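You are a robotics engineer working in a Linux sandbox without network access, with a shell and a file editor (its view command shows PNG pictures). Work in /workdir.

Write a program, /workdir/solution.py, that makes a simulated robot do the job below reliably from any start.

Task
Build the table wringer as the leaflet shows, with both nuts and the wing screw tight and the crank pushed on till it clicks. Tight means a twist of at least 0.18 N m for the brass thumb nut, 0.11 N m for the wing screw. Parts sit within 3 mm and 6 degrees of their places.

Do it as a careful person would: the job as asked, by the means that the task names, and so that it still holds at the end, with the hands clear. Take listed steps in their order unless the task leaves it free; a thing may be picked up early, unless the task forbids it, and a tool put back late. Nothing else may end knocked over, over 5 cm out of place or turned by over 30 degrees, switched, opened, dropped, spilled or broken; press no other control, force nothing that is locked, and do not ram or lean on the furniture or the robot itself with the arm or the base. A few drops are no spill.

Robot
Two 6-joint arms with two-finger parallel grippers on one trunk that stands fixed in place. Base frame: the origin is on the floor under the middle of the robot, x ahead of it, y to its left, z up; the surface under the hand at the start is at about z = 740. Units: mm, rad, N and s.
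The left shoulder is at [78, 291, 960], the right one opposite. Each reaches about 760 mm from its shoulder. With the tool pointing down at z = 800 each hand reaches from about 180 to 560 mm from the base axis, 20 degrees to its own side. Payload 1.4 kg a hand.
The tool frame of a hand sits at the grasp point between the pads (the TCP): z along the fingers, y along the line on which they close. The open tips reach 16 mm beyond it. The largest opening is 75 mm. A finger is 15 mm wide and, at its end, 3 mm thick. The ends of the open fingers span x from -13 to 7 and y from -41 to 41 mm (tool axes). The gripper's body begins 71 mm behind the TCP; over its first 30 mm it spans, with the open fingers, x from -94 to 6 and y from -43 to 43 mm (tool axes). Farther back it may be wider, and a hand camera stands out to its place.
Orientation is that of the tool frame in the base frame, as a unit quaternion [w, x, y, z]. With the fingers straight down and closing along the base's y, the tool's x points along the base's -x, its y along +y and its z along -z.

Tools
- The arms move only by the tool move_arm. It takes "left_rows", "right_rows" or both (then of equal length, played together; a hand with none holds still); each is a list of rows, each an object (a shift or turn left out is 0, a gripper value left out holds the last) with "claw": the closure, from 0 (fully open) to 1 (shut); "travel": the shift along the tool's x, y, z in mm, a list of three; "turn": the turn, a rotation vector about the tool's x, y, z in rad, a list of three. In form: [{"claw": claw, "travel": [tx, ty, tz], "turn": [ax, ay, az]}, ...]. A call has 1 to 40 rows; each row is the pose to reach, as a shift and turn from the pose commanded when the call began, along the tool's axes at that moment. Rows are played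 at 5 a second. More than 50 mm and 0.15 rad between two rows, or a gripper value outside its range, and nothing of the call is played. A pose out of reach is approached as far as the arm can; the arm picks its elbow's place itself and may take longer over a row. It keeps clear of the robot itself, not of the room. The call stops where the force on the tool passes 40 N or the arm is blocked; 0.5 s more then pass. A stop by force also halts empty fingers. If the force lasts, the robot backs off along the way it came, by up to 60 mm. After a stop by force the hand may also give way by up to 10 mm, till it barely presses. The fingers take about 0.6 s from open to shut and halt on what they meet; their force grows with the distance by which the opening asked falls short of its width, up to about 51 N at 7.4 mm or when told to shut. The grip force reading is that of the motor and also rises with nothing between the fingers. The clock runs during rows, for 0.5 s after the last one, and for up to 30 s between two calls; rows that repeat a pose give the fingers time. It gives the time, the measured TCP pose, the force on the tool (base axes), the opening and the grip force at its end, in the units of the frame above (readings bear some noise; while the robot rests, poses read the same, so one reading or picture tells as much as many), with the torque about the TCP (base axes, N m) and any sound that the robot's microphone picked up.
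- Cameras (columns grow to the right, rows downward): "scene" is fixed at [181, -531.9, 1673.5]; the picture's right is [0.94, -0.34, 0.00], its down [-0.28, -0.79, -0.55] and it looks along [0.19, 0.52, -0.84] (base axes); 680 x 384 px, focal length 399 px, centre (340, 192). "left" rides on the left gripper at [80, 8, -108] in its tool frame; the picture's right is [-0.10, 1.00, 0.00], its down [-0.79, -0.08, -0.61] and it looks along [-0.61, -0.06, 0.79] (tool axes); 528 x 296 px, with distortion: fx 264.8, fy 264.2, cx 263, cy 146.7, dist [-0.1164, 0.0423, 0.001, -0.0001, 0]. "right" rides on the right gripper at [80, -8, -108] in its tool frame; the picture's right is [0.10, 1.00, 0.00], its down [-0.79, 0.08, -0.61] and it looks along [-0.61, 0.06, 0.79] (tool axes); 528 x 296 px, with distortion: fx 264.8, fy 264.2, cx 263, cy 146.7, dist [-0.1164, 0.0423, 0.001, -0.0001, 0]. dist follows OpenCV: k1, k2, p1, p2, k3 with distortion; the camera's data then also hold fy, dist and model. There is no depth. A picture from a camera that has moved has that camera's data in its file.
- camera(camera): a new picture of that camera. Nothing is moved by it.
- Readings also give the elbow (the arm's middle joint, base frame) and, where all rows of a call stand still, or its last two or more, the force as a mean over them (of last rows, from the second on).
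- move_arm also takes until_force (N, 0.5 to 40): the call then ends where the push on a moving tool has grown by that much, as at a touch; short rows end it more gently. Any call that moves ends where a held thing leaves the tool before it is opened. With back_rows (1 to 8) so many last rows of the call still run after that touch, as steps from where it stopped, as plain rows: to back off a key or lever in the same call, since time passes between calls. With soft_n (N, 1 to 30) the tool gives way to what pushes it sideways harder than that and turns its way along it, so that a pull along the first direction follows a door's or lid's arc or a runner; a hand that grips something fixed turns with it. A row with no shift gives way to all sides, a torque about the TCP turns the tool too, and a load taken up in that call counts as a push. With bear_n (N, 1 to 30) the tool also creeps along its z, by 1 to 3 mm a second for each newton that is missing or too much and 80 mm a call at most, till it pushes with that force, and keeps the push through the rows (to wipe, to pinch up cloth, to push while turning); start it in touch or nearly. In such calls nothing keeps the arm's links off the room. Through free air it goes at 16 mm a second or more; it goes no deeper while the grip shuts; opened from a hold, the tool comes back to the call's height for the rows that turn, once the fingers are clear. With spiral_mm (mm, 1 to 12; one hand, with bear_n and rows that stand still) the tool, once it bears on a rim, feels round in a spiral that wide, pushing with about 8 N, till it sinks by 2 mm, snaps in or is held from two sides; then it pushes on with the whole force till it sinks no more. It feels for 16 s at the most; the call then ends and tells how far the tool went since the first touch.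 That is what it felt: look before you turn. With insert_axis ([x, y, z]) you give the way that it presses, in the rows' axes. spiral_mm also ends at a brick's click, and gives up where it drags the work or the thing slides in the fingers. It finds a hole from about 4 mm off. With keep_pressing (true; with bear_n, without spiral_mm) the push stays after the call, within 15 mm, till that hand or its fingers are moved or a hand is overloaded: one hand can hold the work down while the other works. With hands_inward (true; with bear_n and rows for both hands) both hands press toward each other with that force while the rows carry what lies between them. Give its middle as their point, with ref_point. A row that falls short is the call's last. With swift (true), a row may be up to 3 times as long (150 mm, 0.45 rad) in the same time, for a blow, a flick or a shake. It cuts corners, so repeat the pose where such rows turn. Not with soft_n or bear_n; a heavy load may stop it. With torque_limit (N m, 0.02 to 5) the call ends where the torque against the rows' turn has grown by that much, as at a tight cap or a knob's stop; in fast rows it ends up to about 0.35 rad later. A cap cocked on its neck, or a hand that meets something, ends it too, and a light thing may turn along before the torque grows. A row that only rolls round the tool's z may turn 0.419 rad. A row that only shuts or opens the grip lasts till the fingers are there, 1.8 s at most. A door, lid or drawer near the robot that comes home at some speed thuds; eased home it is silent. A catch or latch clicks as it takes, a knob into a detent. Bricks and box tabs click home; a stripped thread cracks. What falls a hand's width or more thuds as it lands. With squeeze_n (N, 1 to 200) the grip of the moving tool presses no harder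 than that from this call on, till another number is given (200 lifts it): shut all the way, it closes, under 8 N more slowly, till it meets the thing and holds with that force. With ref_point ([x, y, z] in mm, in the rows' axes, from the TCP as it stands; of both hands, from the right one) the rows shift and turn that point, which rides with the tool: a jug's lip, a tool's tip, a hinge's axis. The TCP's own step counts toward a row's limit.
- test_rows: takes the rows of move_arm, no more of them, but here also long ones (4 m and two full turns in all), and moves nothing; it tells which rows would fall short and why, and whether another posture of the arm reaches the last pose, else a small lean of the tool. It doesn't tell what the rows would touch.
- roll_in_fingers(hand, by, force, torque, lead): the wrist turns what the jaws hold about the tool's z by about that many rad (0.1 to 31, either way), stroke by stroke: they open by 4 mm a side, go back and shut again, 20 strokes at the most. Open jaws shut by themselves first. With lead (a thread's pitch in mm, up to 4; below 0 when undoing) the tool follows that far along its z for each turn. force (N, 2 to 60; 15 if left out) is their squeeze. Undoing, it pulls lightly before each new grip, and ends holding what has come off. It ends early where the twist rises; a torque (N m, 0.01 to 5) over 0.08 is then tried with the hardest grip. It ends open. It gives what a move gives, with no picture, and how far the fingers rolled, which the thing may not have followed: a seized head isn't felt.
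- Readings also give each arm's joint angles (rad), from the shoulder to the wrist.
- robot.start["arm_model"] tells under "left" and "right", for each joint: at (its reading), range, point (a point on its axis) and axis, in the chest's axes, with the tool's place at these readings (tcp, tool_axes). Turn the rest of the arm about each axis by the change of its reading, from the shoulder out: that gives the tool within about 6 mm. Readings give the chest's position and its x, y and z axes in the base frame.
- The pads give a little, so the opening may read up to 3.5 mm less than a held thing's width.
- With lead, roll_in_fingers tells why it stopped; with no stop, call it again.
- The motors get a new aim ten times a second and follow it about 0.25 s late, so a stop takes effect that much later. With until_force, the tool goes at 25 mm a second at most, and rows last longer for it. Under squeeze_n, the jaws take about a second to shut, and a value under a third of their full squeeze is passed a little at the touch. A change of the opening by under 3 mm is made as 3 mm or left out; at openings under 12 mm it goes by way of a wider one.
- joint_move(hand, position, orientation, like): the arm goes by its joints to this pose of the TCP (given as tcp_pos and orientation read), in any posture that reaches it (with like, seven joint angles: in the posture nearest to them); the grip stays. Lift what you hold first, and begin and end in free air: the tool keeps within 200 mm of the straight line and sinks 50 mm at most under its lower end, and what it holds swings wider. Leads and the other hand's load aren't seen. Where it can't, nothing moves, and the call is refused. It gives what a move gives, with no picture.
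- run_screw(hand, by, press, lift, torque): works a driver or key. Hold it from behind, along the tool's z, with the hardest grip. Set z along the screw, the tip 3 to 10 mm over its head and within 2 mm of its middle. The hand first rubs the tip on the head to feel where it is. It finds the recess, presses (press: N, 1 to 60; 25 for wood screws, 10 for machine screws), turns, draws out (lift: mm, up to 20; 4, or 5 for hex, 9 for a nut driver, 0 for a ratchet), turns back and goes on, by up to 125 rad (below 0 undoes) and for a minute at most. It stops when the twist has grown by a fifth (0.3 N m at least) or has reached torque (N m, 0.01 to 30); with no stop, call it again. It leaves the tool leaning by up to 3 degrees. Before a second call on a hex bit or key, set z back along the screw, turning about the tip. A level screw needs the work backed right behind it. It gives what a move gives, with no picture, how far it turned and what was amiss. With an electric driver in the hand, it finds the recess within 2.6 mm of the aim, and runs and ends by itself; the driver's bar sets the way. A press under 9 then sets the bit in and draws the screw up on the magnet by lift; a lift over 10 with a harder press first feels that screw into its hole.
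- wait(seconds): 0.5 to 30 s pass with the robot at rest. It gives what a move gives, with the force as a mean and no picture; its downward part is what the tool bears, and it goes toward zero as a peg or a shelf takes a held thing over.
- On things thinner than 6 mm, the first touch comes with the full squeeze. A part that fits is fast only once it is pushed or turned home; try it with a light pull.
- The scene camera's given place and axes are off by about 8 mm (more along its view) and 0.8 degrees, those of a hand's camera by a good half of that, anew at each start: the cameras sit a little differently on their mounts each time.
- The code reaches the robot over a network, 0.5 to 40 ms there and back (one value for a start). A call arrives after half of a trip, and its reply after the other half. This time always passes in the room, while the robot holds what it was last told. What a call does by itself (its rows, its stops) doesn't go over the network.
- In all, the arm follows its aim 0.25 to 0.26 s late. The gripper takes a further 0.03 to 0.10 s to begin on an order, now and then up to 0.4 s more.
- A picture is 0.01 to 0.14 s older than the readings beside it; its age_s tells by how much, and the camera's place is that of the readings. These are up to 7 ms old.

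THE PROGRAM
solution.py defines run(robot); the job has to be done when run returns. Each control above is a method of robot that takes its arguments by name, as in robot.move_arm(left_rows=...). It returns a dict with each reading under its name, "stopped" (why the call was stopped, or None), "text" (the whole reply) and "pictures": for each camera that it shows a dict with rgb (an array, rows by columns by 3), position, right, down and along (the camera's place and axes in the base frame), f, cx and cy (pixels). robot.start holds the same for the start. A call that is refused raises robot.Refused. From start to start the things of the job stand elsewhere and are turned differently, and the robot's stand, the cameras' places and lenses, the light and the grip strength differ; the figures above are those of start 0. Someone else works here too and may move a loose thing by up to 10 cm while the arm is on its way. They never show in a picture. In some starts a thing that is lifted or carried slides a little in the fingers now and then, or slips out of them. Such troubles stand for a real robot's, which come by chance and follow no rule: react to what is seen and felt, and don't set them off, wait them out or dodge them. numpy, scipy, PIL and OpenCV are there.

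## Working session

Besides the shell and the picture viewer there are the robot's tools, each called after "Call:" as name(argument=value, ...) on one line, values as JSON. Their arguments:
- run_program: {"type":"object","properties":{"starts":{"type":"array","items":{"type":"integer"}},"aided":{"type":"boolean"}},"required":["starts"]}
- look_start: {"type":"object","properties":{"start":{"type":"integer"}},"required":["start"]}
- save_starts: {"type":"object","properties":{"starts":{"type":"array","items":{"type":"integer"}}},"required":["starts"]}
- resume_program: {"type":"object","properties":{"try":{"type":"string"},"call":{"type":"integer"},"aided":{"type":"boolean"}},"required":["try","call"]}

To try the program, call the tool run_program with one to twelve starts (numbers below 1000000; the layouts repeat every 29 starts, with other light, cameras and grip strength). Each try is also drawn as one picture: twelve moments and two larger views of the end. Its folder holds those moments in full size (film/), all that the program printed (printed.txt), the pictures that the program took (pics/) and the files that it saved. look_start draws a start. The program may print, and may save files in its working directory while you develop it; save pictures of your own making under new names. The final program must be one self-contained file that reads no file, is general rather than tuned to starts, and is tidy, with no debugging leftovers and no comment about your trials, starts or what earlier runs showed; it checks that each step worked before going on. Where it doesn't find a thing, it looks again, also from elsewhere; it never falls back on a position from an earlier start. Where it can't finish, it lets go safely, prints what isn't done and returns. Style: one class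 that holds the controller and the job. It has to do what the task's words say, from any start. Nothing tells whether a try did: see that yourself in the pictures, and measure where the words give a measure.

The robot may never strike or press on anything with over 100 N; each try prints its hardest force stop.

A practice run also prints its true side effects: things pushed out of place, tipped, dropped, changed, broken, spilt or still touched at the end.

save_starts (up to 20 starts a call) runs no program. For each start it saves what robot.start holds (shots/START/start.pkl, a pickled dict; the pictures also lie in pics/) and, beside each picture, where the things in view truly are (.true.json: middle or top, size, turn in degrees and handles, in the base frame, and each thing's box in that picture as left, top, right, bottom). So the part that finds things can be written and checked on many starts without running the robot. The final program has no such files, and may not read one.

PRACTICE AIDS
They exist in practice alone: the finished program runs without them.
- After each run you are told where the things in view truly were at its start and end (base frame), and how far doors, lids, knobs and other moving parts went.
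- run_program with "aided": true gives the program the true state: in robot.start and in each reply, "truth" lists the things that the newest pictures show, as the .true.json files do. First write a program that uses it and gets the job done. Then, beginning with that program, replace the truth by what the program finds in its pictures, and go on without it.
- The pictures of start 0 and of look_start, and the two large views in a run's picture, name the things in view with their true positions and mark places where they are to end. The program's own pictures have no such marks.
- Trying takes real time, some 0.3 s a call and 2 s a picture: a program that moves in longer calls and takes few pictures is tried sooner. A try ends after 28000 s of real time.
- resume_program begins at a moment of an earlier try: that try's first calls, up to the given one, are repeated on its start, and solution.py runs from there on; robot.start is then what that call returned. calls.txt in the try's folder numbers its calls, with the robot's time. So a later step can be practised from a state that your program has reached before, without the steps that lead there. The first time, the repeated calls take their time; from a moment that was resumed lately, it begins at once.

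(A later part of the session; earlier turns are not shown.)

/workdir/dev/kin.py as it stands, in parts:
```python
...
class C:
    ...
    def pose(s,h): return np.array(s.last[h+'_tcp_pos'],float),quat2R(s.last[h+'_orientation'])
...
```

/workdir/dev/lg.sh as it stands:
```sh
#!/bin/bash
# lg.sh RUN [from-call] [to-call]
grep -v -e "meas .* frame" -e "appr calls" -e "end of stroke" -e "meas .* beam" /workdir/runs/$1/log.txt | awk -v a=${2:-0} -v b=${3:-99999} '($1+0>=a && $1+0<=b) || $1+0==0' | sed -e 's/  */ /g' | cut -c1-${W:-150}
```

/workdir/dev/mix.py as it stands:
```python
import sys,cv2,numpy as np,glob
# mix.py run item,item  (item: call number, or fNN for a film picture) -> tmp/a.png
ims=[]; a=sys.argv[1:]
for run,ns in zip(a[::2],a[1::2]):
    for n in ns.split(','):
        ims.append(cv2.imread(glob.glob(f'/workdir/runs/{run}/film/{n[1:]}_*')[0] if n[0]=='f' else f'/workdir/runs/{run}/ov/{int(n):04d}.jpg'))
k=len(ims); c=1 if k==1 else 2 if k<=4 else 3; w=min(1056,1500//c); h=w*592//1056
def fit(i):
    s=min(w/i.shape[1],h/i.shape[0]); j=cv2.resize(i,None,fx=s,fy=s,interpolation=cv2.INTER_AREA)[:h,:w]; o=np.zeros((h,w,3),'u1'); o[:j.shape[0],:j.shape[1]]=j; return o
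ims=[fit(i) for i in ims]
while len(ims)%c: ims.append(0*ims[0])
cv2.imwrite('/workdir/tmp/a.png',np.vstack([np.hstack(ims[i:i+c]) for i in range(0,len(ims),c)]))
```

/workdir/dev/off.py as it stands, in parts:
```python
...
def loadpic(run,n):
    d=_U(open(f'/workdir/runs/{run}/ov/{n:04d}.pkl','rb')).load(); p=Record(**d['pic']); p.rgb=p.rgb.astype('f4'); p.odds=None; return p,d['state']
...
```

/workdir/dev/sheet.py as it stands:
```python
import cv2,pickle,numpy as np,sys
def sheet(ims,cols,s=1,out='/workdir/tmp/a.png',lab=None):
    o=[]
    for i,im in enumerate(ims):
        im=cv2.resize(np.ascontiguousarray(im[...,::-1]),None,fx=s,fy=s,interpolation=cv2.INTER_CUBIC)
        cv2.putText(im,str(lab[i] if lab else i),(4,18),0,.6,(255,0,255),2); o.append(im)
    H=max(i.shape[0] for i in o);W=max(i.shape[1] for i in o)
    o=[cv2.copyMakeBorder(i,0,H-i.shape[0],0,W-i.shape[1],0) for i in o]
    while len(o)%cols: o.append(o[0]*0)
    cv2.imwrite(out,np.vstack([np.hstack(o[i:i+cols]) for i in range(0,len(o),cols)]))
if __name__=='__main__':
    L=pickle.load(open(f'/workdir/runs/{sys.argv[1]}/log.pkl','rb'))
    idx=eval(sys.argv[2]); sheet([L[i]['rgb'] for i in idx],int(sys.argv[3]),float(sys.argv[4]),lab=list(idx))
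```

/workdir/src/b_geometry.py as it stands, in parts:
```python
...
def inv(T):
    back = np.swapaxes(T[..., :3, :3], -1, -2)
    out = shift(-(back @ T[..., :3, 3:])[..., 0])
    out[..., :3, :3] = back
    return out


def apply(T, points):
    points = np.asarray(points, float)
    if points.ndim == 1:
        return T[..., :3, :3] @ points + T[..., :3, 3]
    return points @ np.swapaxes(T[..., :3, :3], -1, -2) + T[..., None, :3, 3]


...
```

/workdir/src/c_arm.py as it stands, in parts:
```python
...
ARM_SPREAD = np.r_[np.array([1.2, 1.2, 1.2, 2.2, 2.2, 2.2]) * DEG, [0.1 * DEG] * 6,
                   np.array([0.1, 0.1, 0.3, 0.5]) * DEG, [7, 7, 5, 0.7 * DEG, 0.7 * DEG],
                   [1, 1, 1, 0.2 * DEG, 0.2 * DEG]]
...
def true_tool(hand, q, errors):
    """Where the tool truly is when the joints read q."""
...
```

View /workdir/tmp/a.png

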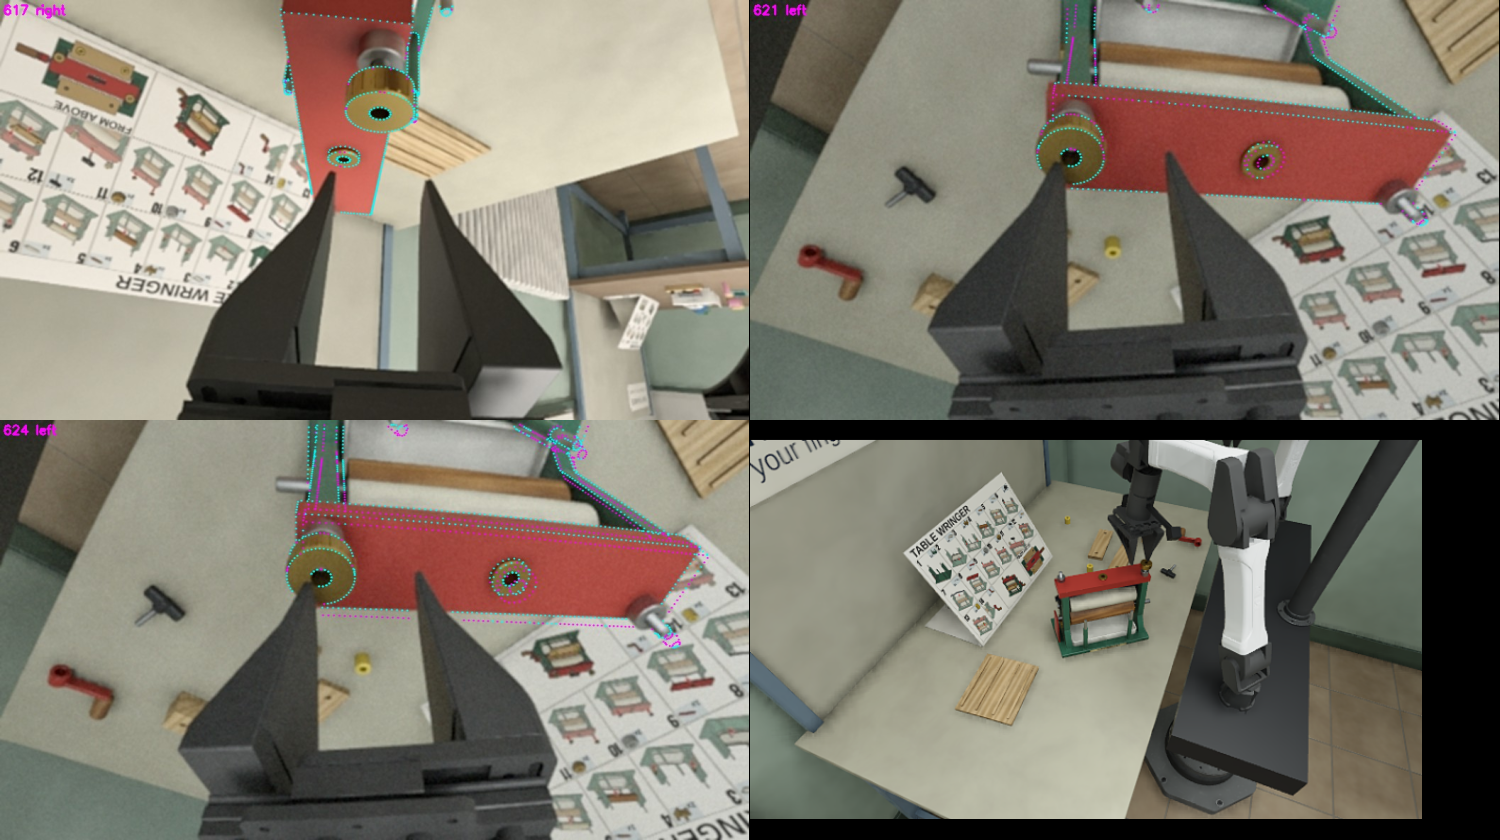

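```bash
cd /workdir; awk '$1>=617 && $1<=628' runs/040_start119/log.txt | sed -e 's/  */ /g' | cut -c1-170; grep -c . runs/040_start119/log.txt; grep -n "left" runs/040_start119/log.txt | grep -v "stopp" | cut -c1-140 | tail -8; cat > tmp/t.py <<'E'
exec(open('/workdir/dev/off.py').read())
for n in (617,621,624,627):
    p,st=loadpic('040_start119',n)
    print(n,p.hand,p.q, )
    print('  err',st['errors']['left']/ARM_SPREAD)
    nut=[t for t in st['things'] if t.kind=='nut' and t.seat][0]
    T=true_tool(p.hand,p.q,st['errors'][p.hand]); print('  tool',T[:3,3],'nut',nut.pose[:3,3], apply(inv(T),nut.pose[:3,3]))
E
python3 tmp/t.py; sed -n 1,124p src/c_arm.py
```

```text
617 943s meas 617 frame share 0.87 n 105 sur 2 [ 1. -0.9 -0. ] [-0. -0.1 0.1]
617 943s meas 617 beam share 0.96 n 144 sur 2 [-0.4 0.4 0.3] [-0. -0. 0.]
617 943s GAUGE 617 nut [ 1.3 -0. 9.1] 0.96/92 [ 1. 0.3 -180. ]
621 954s meas 621 frame share 0.52 n 201 sur 2 BAD [-0. 0. -1.2] [-0.1 -0. -0.1]
621 954s meas 621 beam share 0.72 n 290 sur 3 [-0.7 0.2 -1.2] [0.2 0.1 0.1]
621 954s GAUGE 621 nut [ 2.1 -0.6 9. ] 0.76/79 [ -0.3 2.3 180. ]
622 956s > move_arm | stops so far: 1, the hardest at 40 N stopped in row 4 (left hand): the force on the tool passed its limit at 40 N (the readings are from after the s
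622 956s SETBACK the left hand was stopped: stopped in row 4 (left hand): the force on the tool passed its limit at 40 N (the readings are from after the stop); the comma
622 956s INSTALL nut [100. -16.5 201. ]
624 957s meas 624 frame share 0.24 n 217 sur 0 BAD [-0.4 -0.1 -0.2] [0. 0. 0.]
624 957s meas 624 beam share 0.11 n 289 sur 0 BAD [-0. 0.1 0.1] [ 0. -0. 0.]
624 957s meas 624 frame share 0.83 n 198 sur 4 [ 5.7 -7.2 -3. ] [-1.1 -0.8 -0.4]
624 957s meas 624 beam share 0.98 n 285 sur 6 [-0.3 -0.9 -0.6] [ 0. -0.2 0.2]
624 957s GAUGE 624 nut [-0.5 -2.1 10.7] 0.86/82 [ -0.6 3.9 180. ]
625 959s > move_arm | stops so far: 2, the hardest at 49 N stopped in row 4 (left hand): the force on the tool passed its limit at 49 N (the readings are from after the s
625 959s SETBACK the left hand was stopped: stopped in row 4 (left hand): the force on the tool passed its limit at 49 N (the readings are from after the stop); the comma
625 959s INSTALL nut [100. -16.5 201. ]
627 961s meas 627 frame share 0.86 n 195 sur 3 [ 0.4 -1. 0.3] [-0.1 -0.1 0. ]
627 961s meas 627 beam share 0.97 n 289 sur 3 [-0.2 -0. -0.5] [ 0.1 -0. 0.1]
627 961s GAUGE 627 nut [-0. -2. 10.4] 0.85/83 [ -0.7 3.7 180. ]
628 962s > move_arm | stops so far: 3, the hardest at 49 N stopped in row 4 (left hand): the force on the tool passed its limit at 48 N (the readings are from after the s
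628 962s SETBACK the left hand was stopped: stopped in row 4 (left hand): the force on the tool passed its limit at 48 N (the readings are from after the stop); the comma
628 962s INSTALL nut [100. -16.5 201. ]
367
88:169 322s PLAN pan left cost 2.8 tilt 30 lean 0 at [ 0.  48.6 13. ] [383.5 444.6 740. ] -> [414.1 134.4 760. ] cpu 0.3
128:257 454s PLAN bearing left cost 4.0 tilt 30 lean 0 at [ 0.  0. 15.] [337.  249.4 740. ] -> [494.1 194.3 866. ] cpu 0.1
145:287 513s PLAN wooden roller left cost 3.3 tilt 30 lean 0 at [-2.5  0.  -4.3] [541.  399.3 770. ] -> [414.5 133.4 818. ] cpu 1.6
165:340 581s PLAN top roller left cost 5.2 tilt 0 lean 0 at [0. 0. 3.] [622.9 403.9 770. ] -> [414.8 133.4 862. ] cpu 2.2
183:384 640s PLAN block left cost 2.6 tilt 30 lean 0 at [ 0.  0. 21.] [ 392.7 -151.8  740. ] -> [335.2  72.5 880. ] cpu 0.1
200:417 679s PLAN block left cost 2.6 tilt 30 lean 0 at [ 0.  0. 21.] [ 280.6 -118.5  740. ] -> [494.5 193.4 880. ] cpu 0.0
268:545 842s PLAN collar left cost 4.2 tilt 30 lean 0 at [-0.2  0.  10.9] [ 250. -120.  740.] -> [504.4 179.9 929. ] cpu 0.3
275:562 866s PLAN collar left cost 3.7 tilt 30 lean 0 at [-0.2  0.  10.9] [ 251.2 -120.2  740. ] -> [504.4 179.9 929. ] cpu 0.2
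617 right [ 1.    0.44  1.2   0.95 -0.12 -0.29]
  err [-0.4  -0.71 -0.14 -1.38  0.24 -1.07 -0.63  0.7   0.22 -0.69  0.48 -1.3   0.67  1.45  0.46  2.04 -1.26 -0.3  -0.12  0.02 -0.39 -0.45 -0.19 -1.52  0.49 -2.57]
  tool [ 325.25   89.36 1006.79] nut [324.96  85.31 950.  ] [31.8  -3.37 47.1 ]
621 left [-0.65  0.48  1.21  1.48  0.05 -0.01]
  err [-0.4  -0.71 -0.15 -1.38  0.24 -1.07 -0.6   0.69  0.26 -0.62  0.48 -1.28  0.67  1.45  0.47  2.04 -1.26 -0.3  -0.12  0.02 -0.39 -0.45 -0.19 -1.53  0.49 -2.57]
  tool [337.95  91.44 984.64] nut [324.95  85.31 950.1 ] [  6.75 -15.32  33.46]
624 left [-0.65  0.47  1.24  1.46  0.06 -0.01]
  err [-0.41 -0.72 -0.17 -1.39  0.24 -1.07  0.09 -0.62 -0.53 -0.27  0.78 -0.65  0.66  1.54  0.5   2.03 -1.26 -0.3  -0.12  0.   -0.39 -0.4  -0.18 -1.54  0.48 -2.6 ]
  tool [336.39  93.08 982.94] nut [324.84  85.28 950.  ] [  4.56 -15.77  31.77]
627 left [-0.66  0.48  1.22  1.48  0.06 -0.02]
  err [-0.42 -0.72 -0.16 -1.38  0.24 -1.07  2.11 -3.83 -1.81 -7.18  3.83 -1.05  0.66  1.53  0.53  2.06 -1.26 -0.29 -0.11 -0.   -0.39 -0.36 -0.19 -1.41  0.46 -2.64]
  tool [339.71  92.73 985.1 ] nut [324.84  85.27 951.7 ] [  7.46 -18.03  31.81]
# ---------------------------------------------------------------------------------------------
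# The arm. Its six angles are: turret, shoulder, elbow, wrist pitch, wrist yaw and roll.

DOWN = np.diag([-1.0, 1.0, -1.0, 1.0])
WRIST_TO_TCP = np.array([-44.0, 0.0, -166.3])
JOINT_LIMITS = np.array([1.7, 2.059, 2.9, 1.536, 1.536, 2.059])
UPPER_ARM, FOREARM, FOREARM_BEND = 264.0, np.hypot(245, 60), np.arctan2(60, 245)
LINK_MASSES = ((1.3, (0, 0, 140)), (1.0, (130, 0, 50)), (0.45, (10, 0, -55)),
               (0.4, (0, 0, -20)), (0.7, (-10, 0, -90)))

# The errors of an arm that the filter estimates, and how large they may be at first.
OFFSET, LOCAL, FLEX, STAND, TOOL = (slice(0, 6), slice(6, 12), slice(12, 16), slice(16, 21),
                                    slice(21, 26))
ARM_SPREAD = np.r_[np.array([1.2, 1.2, 1.2, 2.2, 2.2, 2.2]) * DEG, [0.1 * DEG] * 6,
                   np.array([0.1, 0.1, 0.3, 0.5]) * DEG, [7, 7, 5, 0.7 * DEG, 0.7 * DEG],
                   [1, 1, 1, 0.2 * DEG, 0.2 * DEG]]
ARM_USUAL = np.r_[np.zeros(12), np.array([0.05, 0.05, 0.3, 1.0]) * DEG, np.zeros(10)]


def shoulder(hand):
    return np.array([60.0, 300.0 * SIDE[hand], 960.0])


def links(hand, q):
    """The poses of the five links beyond the turret."""
    q = np.moveaxis(q, -1, 0)
    upper = shift(shoulder(hand)) @ spin("z", q[0]) @ shift(20, 0, 0) @ spin("y", q[1])
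    fore = upper @ shift(0, 0, UPPER_ARM) @ spin("y", q[2] - np.pi / 2)
    pitch = fore @ shift(245, 0, 60) @ spin("y", q[3] - np.pi / 2)
    yaw = pitch @ shift(0, 0, -74) @ spin("x", q[4])
    return [upper, fore, pitch, yaw, yaw @ spin("z", q[5])]


def forward(hand, q):
    return links(hand, q)[-1] @ shift(WRIST_TO_TCP) @ DOWN


def inverse(hand, T):
    """The angles for a tool pose, and how far they stay from their limits (below 0: too far)."""
    M = (T @ DOWN)[..., :3, :3]
    wrist = T[..., :3, 3] - M @ WRIST_TO_TCP - shoulder(hand)
    turret = np.arctan2(wrist[..., 1], wrist[..., 0])
    N = spin("z", -turret)[..., :3, :3] @ M
    yaw = -np.arcsin(np.clip(N[..., 1, 2], -1, 1))
    lean = np.arctan2(N[..., 0, 2], N[..., 2, 2])
    roll = np.arctan2(N[..., 1, 0], N[..., 1, 1])
    out = norm(wrist[..., :2]) - 20 + 74 * np.sin(lean)
    up = wrist[..., 2] + 74 * np.cos(lean)
    span = np.hypot(out, up)
    bend = np.arccos(np.clip((span ** 2 - UPPER_ARM ** 2 - FOREARM ** 2)
                             / (2 * UPPER_ARM * FOREARM), -1, 1))
    lift = np.arctan2(out, up) - np.arctan2(FOREARM * np.sin(bend),
                                            UPPER_ARM + FOREARM * np.cos(bend))
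    elbow = bend + FOREARM_BEND
    pitch = lean + np.pi - lift - elbow
    q = np.stack([turret, lift, elbow, pitch, yaw, roll], -1)
    return q, np.min([(JOINT_LIMITS - abs(q)).min(-1), lift + 1.2, (UPPER_ARM + FOREARM - span) / 150], 0)


def joint_span(a, b):
    """Roughly how far the hand goes between two postures."""
    return norm((a - b) * (330, 330, 300, 200, 170, 120))


def true_tool(hand, q, errors):
    """Where the tool truly is when the joints read q."""
    frames = links(hand, q)
    torques = []
    for joint, axis in enumerate((1, 1, 1, 0)):
        lever = sum(mass * (apply(T, centre) - frames[joint][..., :3, 3])
                    for T, (mass, centre) in zip(frames[joint:], LINK_MASSES[joint:]))
        torques.append((np.cross(lever, [0, 0, -9.81e-3]) * frames[joint][..., :3, axis]).sum(-1))
    bent = q + errors[..., OFFSET] + errors[..., LOCAL]
    bent[..., 1:5] += errors[..., FLEX] * np.stack(torques, -1)
    none = np.zeros(errors.shape[:-1] + (1,))
    stand = about(shoulder(hand), twist(np.concatenate([errors[..., STAND], none], -1)))
    return stand @ forward(hand, bent) @ twist(np.concatenate([errors[..., TOOL], none], -1))


def pointing(hand, x, y, z, yaw, tilt):
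    """A tool pose; y and the yaw (degrees) count toward the hand's own side."""
    return flat(x, y * SIDE[hand], yaw * SIDE[hand] * DEG, z) @ spin("y", -tilt * DEG) @ DOWN


PARKED = {hand: pointing(hand, 220, 520, 1020, 40, 10) for hand in HANDS}

# Cuts through a finger: place along the tool's z, reach along its -x, thickness.
FINGER = np.array([(16, -4.5, 2.8), (1, -17, 5.3), (-12, -29, 7.5), (-30, -48, 14.5),
                   (-50, -90, 23), (-65, -94, 29)])
FINGER_BACK = 6.5
CAMERA_MOUNT = {"left": (79.8, 7.9, -108.2, -0.4969, -0.5472, 1.602),
                "right": (79.8, -7.8, -107.0, -0.5339, -0.4835, 1.4159)}


def finger_cuts(width, side):
    """The four corners of each cut through one finger."""
    return np.array([[(x, side * (width / 2 + y), z) for x in (reach, FINGER_BACK) for y in (0, t)]
                     for z, reach, t in FINGER])


@lru_cache(None)
def hand_balls(hand, width):
    """The hand as balls (x, y, z, radius) in the tool's axes."""
    balls = []
    for z in (14.6, 10, 5, 0, -5, -11, -17, -24, -31, -39, -48, -56):
        reach, thick = (np.interp(-z, -FINGER[:, 0], FINGER[:, k]) for k in (1, 2))
        r = min(thick / 2, 9)
        for x in np.linspace(reach + r, FINGER_BACK - r, int((FINGER_BACK - reach) / (r + 2)) + 1):
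            for y in {r, thick - r}:
                balls += [(x, side * (width / 2 + y), z, r) for side in (1, -1)]
    balls += [(x, y, z, 9) for x in np.linspace(-85, -2, 7) for y in np.linspace(-40, 40, 7)
              for z in (-66, -78)]
    balls += [(-44, 0, z, 33) for z in (-105, -130, -155, -180)]
    eye = 8 * SIDE[hand]
    balls += [(x, eye * x / 80, -117, 9) for x in (0, 15, 30, 45, 60, 72)]
    balls.append((87, eye, -117, 21))
    return np.array(balls)


# Balls round the forearm and the wrist: link, centre and radius.
ARM_BALLS = [(1, (x, 0, 60), 38) for x in (40, 90, 140, 195, 245)] + [
    (2, (0, 0, -35), 36), (2, (0, 0, -74), 36), (2, (35, 0, -74), 33), (2, (62, 0, -74), 33)]
```

```bash
cd /workdir; W=200 dev/lg.sh 040_start133 | grep -v -e "^[0-9]* [0-9]*s meas" -e " load " -e CK -e creep | tail -62 | cut -c1-190 | grep -v -e "File " -e "\^\^" -e "^ [a-z]"
```

```text
361 681s GAUGE 361 wooden roller [-1.7 1. 2.4] 0.98/59 [-24. 0.1 -0.1]
361 681s INSTALL top roller [ 0. 0. 122.]
361 681s PLAN top roller left cost 23.2 tilt -20 lean 0 at [-41. 0. 2.8] [642. 537. 770.] -> [490. 75. 762.] cpu 7.8
361 681s PLAN top roller left cost 7.0 tilt 10 lean 0 at [ 0.9 0. -4.9] [490. 75. 762.] -> [369.8 159.5 862. ] cpu 7.8
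370 704s shut 43.5 [11.8, 1.8, 2.2]
379 716s PLAN top roller left cost 2.0 tilt 10 lean 0 at [ 0.9 0. -4.9] [486.7 75.9 762. ] -> [369.8 159.5 862. ] cpu 1.1
388 733s shut 43.6 [6.0, -3.4, -0.5]
419 769s GAUGE 419 top roller [ 1.7 -1.1 -1.4] 0.97/68 [-24. -0.2 -0. ]
419 769s INSTALL block [100. 0. 122.]
419 769s PLAN block right cost 2.5 tilt 10 lean 0 at [ 0. 0. 21.] [ 475.7 -342. 740. ] -> [400. -90. 740.] cpu 0.2
419 769s PLAN block left cost 2.9 tilt 20 lean 0 at [ 0. 0. 21.] [400. -90. 740.] -> [438. 232.9 880. ] cpu 0.2
426 784s shut 24.3 [2.4, -0.4, 1.7]
435 796s PLAN block left cost 2.4 tilt 20 lean 0 at [ 0. 0. 21.] [400.2 -87.1 740. ] -> [438. 232.9 880. ] cpu 0.1
443 813s shut 24.2 [-0.9, 0.8, 1.6]
469 841s GAUGE 469 block [-0.7 0.2 -0.9] 0.79/58 [ -0.7 -0. -178.6]
469 841s INSTALL block [-100. 0. 122.]
469 841s PLAN block left cost 2.4 tilt 10 lean 0 at [ 0. 0. 21.] [277.8 -89.7 740. ] -> [302.5 85.6 880. ] cpu 0.1
477 853s shut 24.3 [2.6, -4.8, 1.2]
505 882s GAUGE 505 block [0.3 1.5 1.4] 0.95/62 [ 0.7 -0.6 -179.6]
505 882s INSTALL spring [ 0. 0. 142.]
505 882s PLAN spring right cost 2.6 tilt 45 lean 0 at [ 2.1 0. 16.9] [ 400.1 -361.1 740. ] -> [370.4 159.3 882. ] cpu 0.0
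511 894s shut 11.5 [-1.2, 0.2, 8.1]
537 941s FEEL True [4.7 0.4 3.8] [13.4 7.6 0.6] [-2.3, -10.3, 10.7]
542 946s GAUGE 542 spring None 0.30/61 0.37/96 0.40/98 0.40/72 0.39/25 [ 0. -0. -0.2]
543 950s > move_arm | stops so far: 1, the hardest at 40 N stopped in row 11 (right hand): the held thing left the tool; the commanded pose is now the measured one
543 950s INSTALL spring [ 0. 0. 142.]
543 950s PLAN spring left cost 2.0 tilt 20 lean 0 at [ 1. 0. 16.2] [370.3 159.5 882. ] -> [370.3 159.5 882. ] cpu 0.0
551 966s shut 0.0 [-6.5, 2.8, -1.6]
553 970s INSTALL spring [ 0. 0. 142.]
553 970s PLAN spring left cost 2.6 tilt 0 lean 0 at [ 0. 0. 16.] [370. 159.6 882. ] -> [370.3 159.5 882. ] cpu 0.1
561 984s shut 0.0 [-4.2, 3.1, -1.5]
563 987s INSTALL spring [ 0. 0. 142.]
563 987s PLAN spring right cost 2.6 tilt 45 lean 0 at [ 2.1 0. 16.9] [368.5 156.7 882. ] -> [370.3 159.5 882. ] cpu 0.1
573 1008s shut 0.0 [-4.5, -6.8, 1.2]
575 1011s INSTALL spring [ 0. 0. 142.]
575 1011s PLAN spring left cost 5.2 tilt 45 lean 0 at [ 2.1 0. 16.9] [370.4 156.4 882. ] -> [370.3 159.5 882. ] cpu 0.1
581 1026s shut 0.0 [1.4, -1.3, 1.4]
Traceback (most recent call last):
<run_path>.Setback: the grip on the spring missed
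```

```bash
cd /workdir; awk '$1>=509 && $1<=553' runs/040_start133/log.txt | sed -e 's/  */ /g' | cut -c1-230; ls runs/040_start133/ov | grep jpg | tail -16 | tr '\n' ' '; grep -i -e "no way" -e setback runs/040_start133/log.txt runs/040_start133/printed.txt | cut -c1-200 | head; python3 dev/mix.py 040_start133 515,524,542,547
```

```text
510 893s appr calls 1 miss [-0.8 0.6 1.1] F [0.2, -2.0, 4.4]
511 894s shut 11.5 [-1.2, 0.2, 8.1]
513 896s load 513 spring share 1.00 n 53 w 11.5 [-0.3 0. -0.3] [-0.1 0.3 0.1]
515 901s meas 515 frame share 0.84 n 74 sur 6 [0. 4. 0.] [ 0.1 -0. 0.2]
515 901s load 515 spring share 1.00 n 54 w 11.5 [-0.4 0. -0.3] [0. 0.2 0. ]
521 908s meas 521 frame share 0.54 n 132 sur 5 BAD [-0.6 2.2 -0. ] [0. 0. 0.3]
521 908s meas 521 frame share 0.54 n 119 sur 3 BAD [-5.8 4. -4. ] [0.4 0.7 0.2]
521 908s load 521 spring share 0.97 n 58 w 11.5 [-0.6 -0.1 -0.4] [-0.1 0.2 0.2]
527 914s creep to 25.0 True 0.8,0.3,40.3 0.2,-0.5,34.6 0.1,-0.1,32.5 -0.1,0.2,30.7 -0.2,0.8,27.6 0.2,1.6,25.7 F [-0.1, 0.0, 3.2]
535 922s creep to 0.0 False -0.5,1.3,14.9 0.1,0.6,7.2 0.1,0.7,5.8 0.3,0.2,4.3 1.4,0.0,4.0 4.7,0.4,3.8 F [1.2, 3.0, 7.6]
537 941s FEEL True [4.7 0.4 3.8] [13.4 7.6 0.6] [-2.3, -10.3, 10.7]
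539 943s creep to -1.0 False 13.4,7.6,0.6 7.5,5.5,1.4 2.7,5.4,1.3 F [4.5, 7.7, 6.2]
542 946s meas 542 frame share 0.17 n 109 sur 10 BAD [-2.7 -7.2 -3.8] [-0.6 0.5 -0.3]
542 946s meas 542 frame share 0.19 n 110 sur 14 BAD [ -7.5 -16.2 -8. ] [-1.6 1.3 -0.8]
542 946s GAUGE 542 spring None 0.30/61 0.37/96 0.40/98 0.40/72 0.39/25 [ 0. -0. -0.2]
543 950s > move_arm | stops so far: 1, the hardest at 40 N stopped in row 11 (right hand): the held thing left the tool; the commanded pose is now the measured one
543 950s SETBACK the right hand was stopped: stopped in row 11 (right hand): the held thing left the tool; the commanded pose is now the measured one
543 950s INSTALL spring [ 0. 0. 142.]
543 950s PLAN spring left cost 2.0 tilt 20 lean 0 at [ 1. 0. 16.2] [370.3 159.5 882. ] -> [370.3 159.5 882. ] cpu 0.0
547 961s meas 547 spring share 0.71 n 136 sur 2 [-0.4 0.3 0. ] [-0. 0. -1.1]
550 965s appr calls 2 miss [0.4 0.1 1.4] F [-0.5, -0.2, 3.1]
551 966s shut 0.0 [-6.5, 2.8, -1.6]
553 970s SETBACK the grip on the spring missed
553 970s INSTALL spring [ 0. 0. 142.]
553 970s PLAN spring left cost 2.6 tilt 0 lean 0 at [ 0. 0. 16.] [370. 159.6 882. ] -> [370.3 159.5 882. ] cpu 0.1
0453.jpg 0469.jpg 0472.jpg 0479.jpg 0481.jpg 0487.jpg 0505.jpg 0508.jpg 0513.jpg 0515.jpg 0521.jpg 0542.jpg 0547.jpg 0556.jpg 0568.jpg 0578.jpg runs/040_start133/log.txt:543 950s SETBACK the right hand was stopped: stopped in row 11 (right hand): the held thing left the tool; the commanded pose is now the measured one
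runs/040_start133/log.txt:553 970s SETBACK the grip on the spring missed
runs/040_start133/log.txt:563 987s SETBACK the grip on the spring missed
runs/040_start133/log.txt:575 1011s SETBACK the grip on the spring missed
runs/040_start133/log.txt:583 1029s SETBACK the grip on the spring missed
runs/040_start133/log.txt:    raise Setback(f"the grip on the {thing.kind} missed")
runs/040_start133/log.txt:<run_path>.Setback: the grip on the spring missed
runs/040_start133/printed.txt:Setback: no way is found to bring the frame within reach.
runs/040_start133/printed.txt:Setback: no way is found to bring the frame within reach.
runs/040_start133/printed.txt:Setback: the right hand was stopped: stopped in row 11 (right hand): the held thing left the tool; the commanded pose is now the measured one.[ WARN:0@0.018] global loadsave.cpp:275 findDecoder imread_('/workdir/runs/040_start133/ov/0524.jpg'): can't open/read file: check file path/integrity
Traceback (most recent call last):
  File "/workdir/dev/mix.py", line 10, in <module>
    ims=[fit(i) for i in ims]
         ~~~^^^
  File "/workdir/dev/mix.py", line 9, in fit
    s=min(w/i.shape[1],h/i.shape[0]); j=cv2.resize(i,None,fx=s,fy=s,interpolation=cv2.INTER_AREA)[:h,:w]; o=np.zeros((h,w,3),'u1'); o[:j.shape[0],:j.shape[1]]=j; return o
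            ^^^^^^^
AttributeError: 'NoneType' object has no attribute 'shape'
```

```bash
cd /workdir; python3 dev/mix.py 040_start133 515,521,542,547
```

```text
(no output)
```

View /workdir/tmp/a.png

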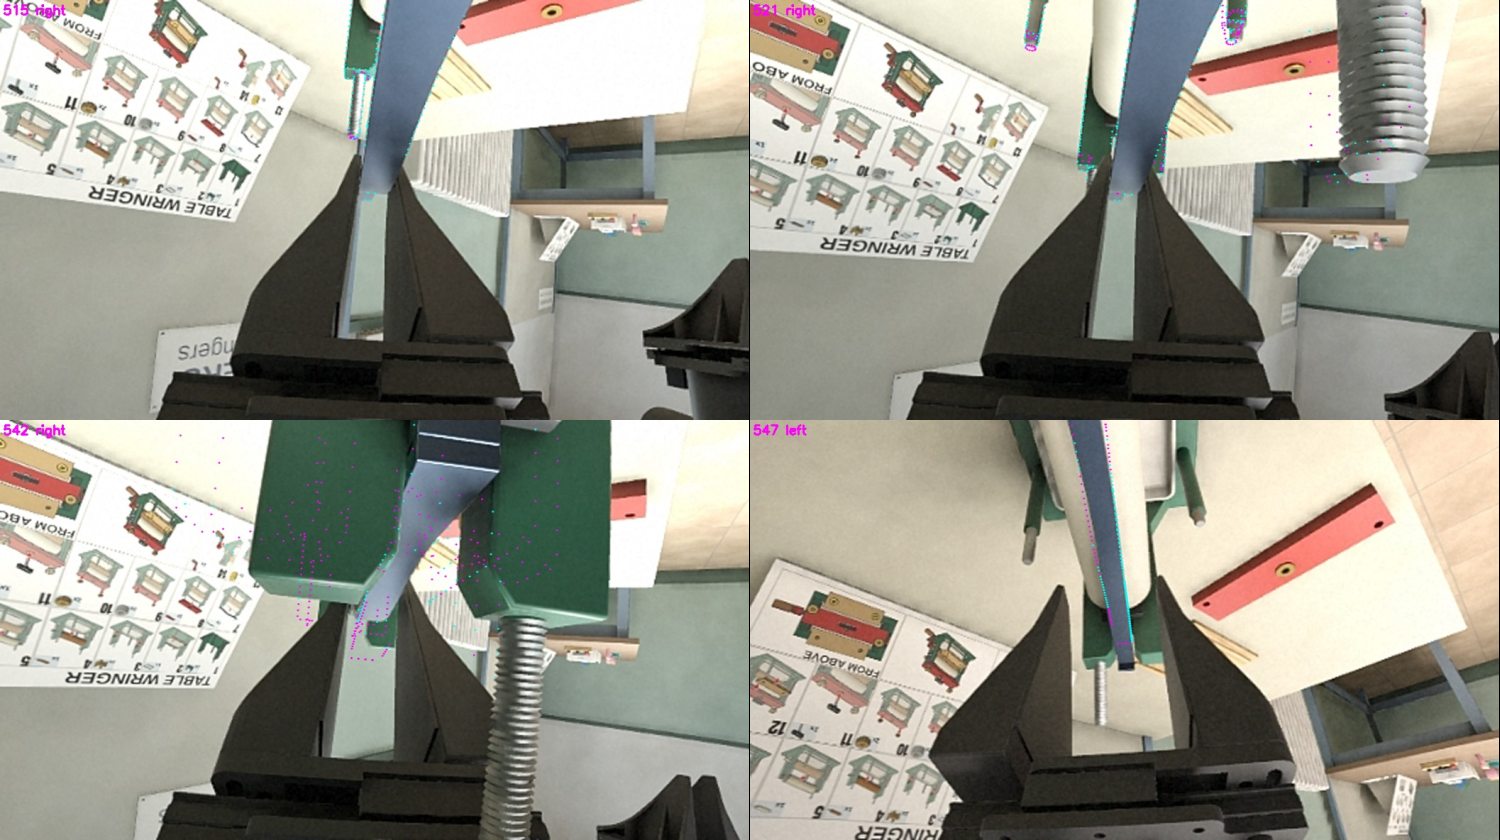

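```bash
cd /workdir; cat runs/040_start123/printed.txt | cut -c1-120 | uniq -c; grep -e "PLAN beam" -e SETBACK runs/040_start123/log.txt | sed -e 's/  */ /g' | cut -c1-150 | head -24;  n=$(grep "INSTALL crank" runs/040_start123/log.txt | head -1 | cut -d' ' -f1); W=220 dev/lg.sh 040_start123 $n $((n+75)) | head -42
```

```text
      1 Setback: the beam does not get nearer to its place.
      5 Setback: the crank does not click home.
      1 CRASH <run_path>.Setback: the crank does not click home
149 284s PLAN beam left cost 3.6 tilt 45 lean 0 at [-18.6 0. 10.6] [230.2 -30.6 740. ] -> [280. 600. 740.] cpu 0.1
566 923s PLAN beam left cost 2.3 tilt 10 lean 0 at [ 0.3 0. 10. ] [280.8 602.7 740. ] -> [366.6 72.4 913. ] cpu 0.1
1286 2190s SETBACK the crank does not click home
1323 2245s SETBACK the crank does not click home
1361 2307s SETBACK the crank does not click home
1404 2388s SETBACK the crank does not click home
1440 2441s SETBACK the crank does not click home
1224 2090s GAUGE 1224 guide [ 0. 0.3 -1.3] 1.00/65 [ -0.6 -0.7 -60. ]
1224 2090s CK guide cpu 217 rss 414
1224 2090s INSTALL crank [118.5 0. 78. ]
1224 2090s PLAN crank right cost 5.9 tilt -10 lean 0 at [15.4 21.5 3. ] [ 186.9 -333.3 751.9] -> [300. -25.9 818. ] cpu 0.8
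1228 2100s meas 1228 crank share 0.87 n 139 sur 0 [-0.1 -0.5 -0.2] [-0. 0. -0.2]
1231 2104s shut 7.1 [2.2, 1.4, 0.7]
1233 2107s load 1233 crank share 0.99 n 60 w 7.1 [-1.3 0.1 -0.5] [-0.2 2. -0.5]
1235 2110s load 1235 crank share 1.00 n 58 w 7.1 [-0.6 0.1 -0.5] [-0.2 1.2 -0.6]
1239 2114s load 1239 crank share 1.00 n 58 w 7.1 [-0.6 0.1 -0.4] [-0.2 1.2 -0.5]
1243 2119s creep to 13.5 True 27.8,1.4,0.3 22.9,0.1,0.4 18.8,0.1,-0.2 15.6,-0.2,0.7 11.2,-0.1,1.4 F [-6.5, -3.0, 2.1]
1247 2123s creep to -1.0 True 4.1,-0.4,1.3 1.5,-0.5,1.1 0.3,-1.0,1.0 -0.4,-1.5,0.9 F [-8.8, -8.6, 3.6]
1270 2152s GAUGE 1270 crank None 0.26/137 0.29/139 0.18/136 [-0.2 0.2 -0.4]
1273 2157s GAUGE 1273 crank None 0.22/180 0.20/179 0.23/188 [-0.2 -0.2 -0.3]
1275 2160s GAUGE 1275 crank None 0.22/203 0.17/174 0.19/185 [-0.2 -0.3 -0.1]
1277 2162s GAUGE 1277 crank None 0.25/146 0.21/152 0.16/155 [ 0. -0.1 -0.1]
1286 2190s SETBACK the crank does not click home
1286 2190s INSTALL crank [118.5 0. 78. ]
Traceback (most recent call last):
 File "solution.py", line 2868, in run
 try: script(s)
 ~~~~~~^^^
 File "solution.py", line 2872, in script
 def script(s): s.job()
 ~~~~~^^
 File "solution.py", line 2855, in job
 for sp in L[n-getattr(s,'redo',0):upto]: s.persist(s.install,sp)
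 ~~~~~~~~~^^^^^^^^^^^^^^
 File "solution.py", line 2706, in persist
 return action(*arguments)
 File "solution.py", line 2848, in install
 try: super().install(sp)
 ~~~~~~~~~~~~~~~^^^^
 File "solution.py", line 2680, in install
 self.click_home(thing, spot)
 ~~~~~~~~~~~~~~~^^^^^^^^^^^^^
 File "solution.py", line 2658, in click_home
 raise Setback("the crank does not click home")
<run_path>.Setback: the crank does not click home
```

```bash
cd /workdir; awk '$1>=1232 && $1<=1290' runs/040_start123/log.txt | grep -v "meas .* beam" | sed -e 's/  */ /g' | cut -c1-200 | head -30; ls runs/040_start123/ov | grep jpg | awk -F. '$1>=1239 && $1<=1290' | tr '\n' ' '; grep -v -e meas -e "  load" -e appr runs/040_start123/log.txt | awk '$1>=100 && $1<=200' | sed -e 's/  */ /g' | cut -c1-220 | head -24
```

```text
1233 2107s load 1233 crank share 0.99 n 60 w 7.1 [-1.3 0.1 -0.5] [-0.2 2. -0.5]
1235 2110s meas 1235 frame share 0.93 n 279 sur 1 [ 0.1 -1. 0.4] [-0.1 -0. 0. ]
1235 2110s load 1235 crank share 1.00 n 58 w 7.1 [-0.6 0.1 -0.5] [-0.2 1.2 -0.6]
1239 2114s meas 1239 frame share 0.84 n 214 sur 2 [ 0.4 -0.8 -0.2] [-0.1 -0.1 0. ]
1239 2114s load 1239 crank share 1.00 n 58 w 7.1 [-0.6 0.1 -0.4] [-0.2 1.2 -0.5]
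1243 2119s creep to 13.5 True 27.8,1.4,0.3 22.9,0.1,0.4 18.8,0.1,-0.2 15.6,-0.2,0.7 11.2,-0.1,1.4 F [-6.5, -3.0, 2.1]
1247 2123s creep to -1.0 True 4.1,-0.4,1.3 1.5,-0.5,1.1 0.3,-1.0,1.0 -0.4,-1.5,0.9 F [-8.8, -8.6, 3.6]
1252 2132s meas 1252 frame share 0.88 n 289 sur 1 [-0.4 0. 0.9] [0.1 0.1 0.1]
1270 2152s meas 1270 frame share 0.82 n 293 sur 22 [-0.7 1.7 0.1] [ 0. 0.1 -0. ]
1270 2152s GAUGE 1270 crank None 0.26/137 0.29/139 0.18/136 [-0.2 0.2 -0.4]
1273 2157s meas 1273 frame share 0.84 n 334 sur 8 [-1.2 -1.8 1.6] [0.1 0.2 0.1]
1273 2157s GAUGE 1273 crank None 0.22/180 0.20/179 0.23/188 [-0.2 -0.2 -0.3]
1275 2160s meas 1275 frame share 0.85 n 306 sur 7 [-0.5 1.9 1.3] [ 0. 0.1 -0.4]
1275 2160s GAUGE 1275 crank None 0.22/203 0.17/174 0.19/185 [-0.2 -0.3 -0.1]
1277 2162s meas 1277 frame share 0.91 n 205 sur 4 [-0.8 -1.3 0.3] [0. 0. 0.]
1277 2162s GAUGE 1277 crank None 0.25/146 0.21/152 0.16/155 [ 0. -0.1 -0.1]
1279 2166s meas 1279 frame share 0.80 n 138 sur 4 [-0.7 -1.5 1.2] [-0.1 0.1 0.1]
1281 2174s meas 1281 frame share 0.80 n 381 sur 1 [-0.1 0.6 0.4] [-0. 0. -0.1]
1283 2179s meas 1283 frame share 0.94 n 235 sur 3 [-1.5 -1.3 1.4] [0. 0.2 0.1]
1286 2190s SETBACK the crank does not click home
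1286 2190s INSTALL crank [118.5 0. 78. ]
1288 2194s meas 1288 frame share 0.85 n 284 sur 2 [-0.7 0.6 0.9] [0.3 0.2 0.1]
1239.jpg 1252.jpg 1270.jpg 1273.jpg 1275.jpg 1277.jpg 1279.jpg 1281.jpg 1283.jpg 1286.jpg 1288.jpg 131 236s walks 40 (3.8, [(-1, -15), (1, -45)], ['beam'], array([380., 66.]), -128)
131 236s PLAN pan left cost 2.8 tilt 20 lean 0 at [ 0. 48.6 13. ] [306.6 444. 740. ] -> [379.7 65.5 777. ] cpu 0.3
131 236s PLAN wooden roller left cost 2.5 tilt 30 lean 0 at [-2.5 0. -4.3] [422.2 373.6 770. ] -> [379.7 65.5 818. ] cpu 1.8
131 236s PLAN top roller left cost 2.3 tilt 10 lean 0 at [ 0.9 0. -4.9] [504.2 372.8 770. ] -> [379.7 65.5 862. ] cpu 1.1
131 236s next_walk cpu 16
149 284s PLAN beam left cost 3.6 tilt 45 lean 0 at [-18.6 0. 10.6] [230.2 -30.6 740. ] -> [280. 600. 740.] cpu 0.1
156 294s shut 53.9 [-2.6, 4.2, 6.5]
165 309s SWING -1 -15 left 15 [-100. -20.1 166.5] [-116.4 116.4 20.5]
170 319s shut 16.1 [-3.7, 2.3, 1.8]
178 332s frame [475.2 89.6] -84 miss [-9.6 -6.2 0. ] [ 0. 0. -1.]
178 332s CK swing cpu 123 rss 407
178 332s walks 5 (2.2, [(1, -45)], [], array([372., 76.]), -129)
178 332s PLAN pan left cost 2.7 tilt 20 lean 0 at [ 0. 48.6 13. ] [305.7 443.9 740. ] -> [371.9 76.1 777. ] cpu 0.3
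178 332s PLAN wooden roller left cost 2.5 tilt 30 lean 0 at [-2.5 0. -4.3] [422.2 373.6 770. ] -> [371.9 76.1 818. ] cpu 1.7
178 332s PLAN top roller left cost 2.3 tilt 10 lean 0 at [ 0.9 0. -4.9] [504.2 372.8 770. ] -> [371.9 76.1 862. ] cpu 1.1
178 332s next_walk cpu 11
178 332s SWING 1 -45 left 15 [100. -22.2 165.4] [-107.3 107.3 33.8]
184 352s shut 15.8 [-0.2, 2.5, 0.7]
192 366s frame [366.6 88.6] -130 miss [ -6.4 -11.9 0. ] [ 0. 0. -1.]
192 366s CK swing cpu 134 rss 407
192 366s walks 7 (2.2, [(-1, -15)], [], array([397., 76.]), -145)
192 366s PLAN pan left cost 2.8 tilt 20 lean 0 at [ 0. 48.6 13. ] [305.3 444.1 740. ] -> [372.3 78.1 777. ] cpu 0.3
192 366s PLAN wooden roller left cost 2.6 tilt 30 lean 0 at [-2.5 0. -4.3] [422.2 373.6 770. ] -> [372.3 78.1 818. ] cpu 1.7
192 366s PLAN top roller left cost 2.4 tilt 10 lean 0 at [ 0.9 0. -4.9] [504.2 372.8 770. ] -> [372.3 78.1 862. ] cpu 1.0
```

```bash
cd /workdir; python3 dev/mix.py 040_start123 1239,1252,1270,1273,1277,f11; awk '$1>=1247 && $1<=1270' runs/040_start123/log.txt | sed -e 's/  */ /g' | cut -c1-250; sed -n 1247,1271p runs/040_start123/calls.txt | tr '\n' ';'; grep -c "" runs/040_start123/log.txt; grep -n -e "PLAN beam" -e "shut 5" runs/040_start123/log.txt | sed -e 's/  */ /g'| cut -c1-150
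```

```text
1247 2123s creep to -1.0 True 4.1,-0.4,1.3 1.5,-0.5,1.1 0.3,-1.0,1.0 -0.4,-1.5,0.9 F [-8.8, -8.6, 3.6]
1252 2132s meas 1252 frame share 0.88 n 289 sur 1 [-0.4 0. 0.9] [0.1 0.1 0.1]
1252 2132s meas 1252 beam share 0.99 n 46 sur 3 [-0.1 -0. 0.6] [ 0. -0. -0.]
1270 2152s meas 1270 frame share 0.82 n 293 sur 22 [-0.7 1.7 0.1] [ 0. 0.1 -0. ]
1270 2152s meas 1270 beam share 0.83 n 46 sur 2 [0.5 0.1 0.3] [ 0. -0. 0.]
1270 2152s GAUGE 1270 crank None 0.26/137 0.29/139 0.18/136 [-0.2 0.2 -0.4]
1247 2123.2 s move_arm;1248 2124.6 s move_arm;1249 2125.5 s move_arm;1250 2127.2 s move_arm;1251 2131.5 s move_arm;1252 2131.5 s camera;1253 2132.7 s move_arm;1254 2133.9 s move_arm;1255 2135.0 s move_arm;1256 2136.1 s move_arm;1257 2137.3 s move_arm;1258 2138.4 s move_arm;1259 2139.6 s move_arm;1260 2140.7 s move_arm;1261 2141.8 s move_arm;1262 2142.9 s move_arm;1263 2144.1 s move_arm;1264 2145.2 s move_arm;1265 2146.4 s move_arm;1266 2147.5 s move_arm;1267 2148.7 s move_arm;1268 2149.8 s move_arm;1269 2152.5 s move_arm;1270 2152.6 s camera;1271 2156.0 s move_arm;687
49:149 284s PLAN beam left cost 3.6 tilt 45 lean 0 at [-18.6 0. 10.6] [230.2 -30.6 740. ] -> [280. 600. 740.] cpu 0.1
52:156 294s shut 53.9 [-2.6, 4.2, 6.5]
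253:566 923s PLAN beam left cost 2.3 tilt 10 lean 0 at [ 0.3 0. 10. ] [280.8 602.7 740. ] -> [366.6 72.4 913. ] cpu 0.1
256:574 938s shut 53.9 [3.3, 5.1, 3.1]
```

View /workdir/tmp/a.png

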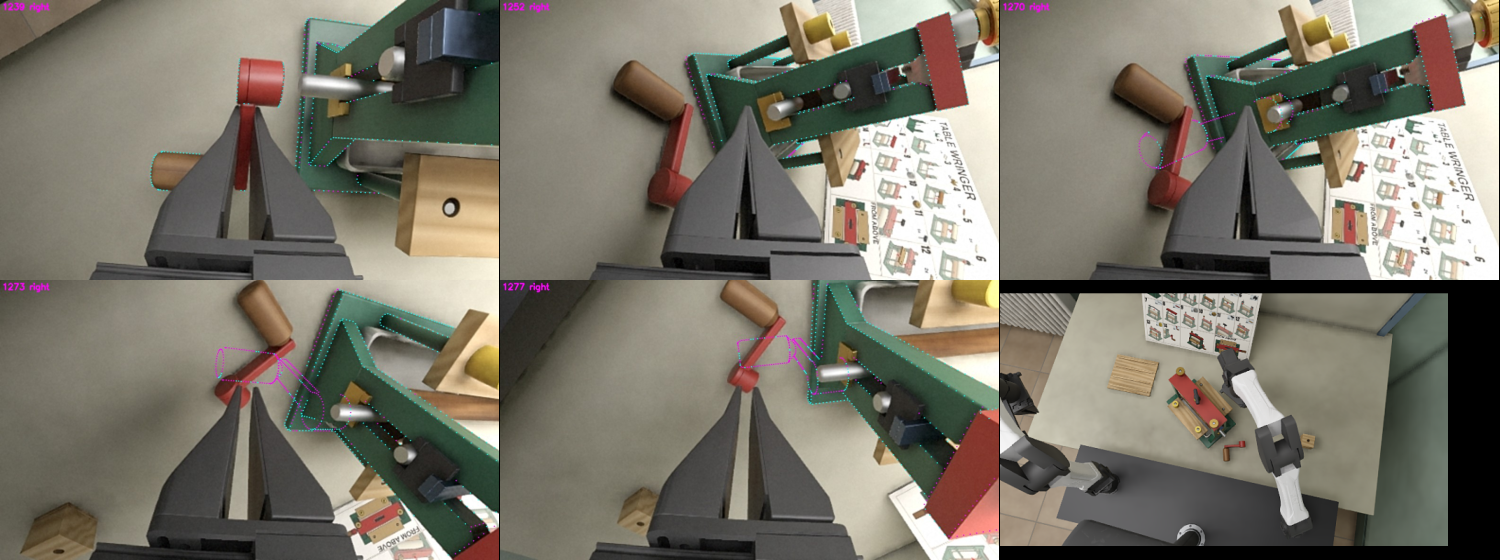

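```bash
cd /workdir; for r in runs/03[5-8]* runs/040*; do [ -f $r/log.txt ] && grep -q "INSTALL crank" $r/log.txt && { echo "== $r"; n=$(grep "INSTALL crank" $r/log.txt | head -1 | cut -d' ' -f1); awk -v n=$n '$1>=n && $1<n+70' $r/log.txt | grep -e "PLAN" -e "creep to -" -e FEEL -e heard -e GAUGE | sed -e 's/  */ /g' -e 's/cpu.*//' | cut -c1-150 | head -5; }; done
```

```text
== runs/038_start111
1263 2165s GAUGE 1263 guide [ 0.9 1.5 -1.2] 0.90/79 [ 1.3 0.3 60. ]
1263 2165s PLAN crank right cost 2.6 tilt 10 lean 0 at [15.4 21. 0. ] [ 290. -236.8 751.9] -> [ 265.2 -193.4 751.9] 
1263 2165s PLAN crank left cost 4.6 tilt 30 lean 0 at [15.4 25. 0. ] [ 265.2 -193.4 751.9] -> [482.4 182.3 818. ] 
1278 2190s PLAN crank left cost 4.2 tilt 30 lean 0 at [15.4 25. 0. ] [ 264.7 -195.4 751.9] -> [482.4 182.3 818. ] 
1303 2233s creep to -1.0 False 4.0,-0.1,-0.3 1.6,0.2,-0.2 1.4,0.1,0.2 0.9,-0.2,0.2 F [5.3, 4.7, -6.2]
== runs/040_start113
1177 1954s GAUGE 1177 guide [-0. -0.4 -1.7] 0.98/62 [ 0.3 0.5 -120. ]
1177 1954s PLAN crank right cost 3.5 tilt 10 lean 0 at [15.4 29. 0. ] [ 278.2 -160.7 751.9] -> [307.5 72.9 818. ] 
1201 1987s creep to -1.0 True 3.8,-0.2,0.6 2.5,-0.7,0.5 1.0,-1.0,0.2 -0.8,0.1,0.2 F [-13.1, -8.9, 1.7]
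1225 2022s > move_arm | heard: snap stops so far: 1, the hardest at 41 N
1227 2024s GAUGE 1227 crank [ 0.9 -0.4 1.6] 0.77/157 [-1.1 0.2 -0.3]
== runs/040_start114
1127 1934s GAUGE 1127 guide [-0. 0.2 1.4] 0.99/78 [ -0.6 -0.3 -45. ]
1127 1934s PLAN crank right cost 5.9 tilt -10 lean 0 at [15.4 21.5 3. ] [ 227.5 -388.1 751.9] -> [242.6 -57.2 818. ] 
1150 1967s creep to -1.0 True 2.6,-1.0,1.2 2.2,-0.9,0.6 -0.3,-0.2,0.8 F [-9.1, -4.7, 2.9]
1170 1992s > move_arm | heard: snap
1172 1995s GAUGE 1172 crank [ 0. -1.5 0.6] 0.83/108 [-2.2 0.7 0.6]
== runs/040_start122
1189 2041s GAUGE 1189 guide [ 0.6 -1.7 -0.5] 0.97/50 [ -0.5 -0.9 -75. ]
1189 2041s PLAN crank right cost 4.5 tilt -10 lean 0 at [15.4 21.5 3. ] [ 229.1 -221.9 751.9] -> [271.1 -15.1 751.9] 
1189 2041s PLAN crank left cost 4.0 tilt 10 lean 0 at [15.4 29. 0. ] [271.1 -15.1 751.9] -> [488.8 205.2 818. ] 
1200 2059s PLAN crank right cost 4.5 tilt -10 lean 0 at [15.4 21.5 3. ] [ 229.6 -220.3 751.9] -> [271.1 -15.1 751.9] 
1200 2059s PLAN crank left cost 4.0 tilt 10 lean 0 at [15.4 29. 0. ] [271.1 -15.1 751.9] -> [488.8 205.2 818. ] 
== runs/040_start123
1224 2090s GAUGE 1224 guide [ 0. 0.3 -1.3] 1.00/65 [ -0.6 -0.7 -60. ]
1224 2090s PLAN crank right cost 5.9 tilt -10 lean 0 at [15.4 21.5 3. ] [ 186.9 -333.3 751.9] -> [300. -25.9 818. ] 
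1247 2123s creep to -1.0 True 4.1,-0.4,1.3 1.5,-0.5,1.1 0.3,-1.0,1.0 -0.4,-1.5,0.9 F [-8.8, -8.6, 3.6]
1270 2152s GAUGE 1270 crank None 0.26/137 0.29/139 0.18/136 [-0.2 0.2 -0.4]
1273 2157s GAUGE 1273 crank None 0.22/180 0.20/179 0.23/188 [-0.2 -0.2 -0.3]
== runs/040_start124
1242 2099s GAUGE 1242 guide [0.2 0.2 1.3] 0.98/71 [ -1.5 0.1 -135. ]
1242 2099s PLAN crank left cost 5.4 tilt 10 lean 0 at [15.4 37.5 3. ] [223. -90.8 751.9] -> [396.5 339.2 818. ] 
1265 2134s creep to -1.0 True 4.2,-0.2,0.1 2.2,0.3,-0.1 1.3,0.4,-0.0 -0.5,-0.1,-0.1 F [3.8, 6.5, -5.3]
1288 2167s > move_arm | heard: snap
1290 2170s GAUGE 1290 crank [0.1 0.2 0.4] 0.84/96 [-0.5 -0.4 0.3]
```

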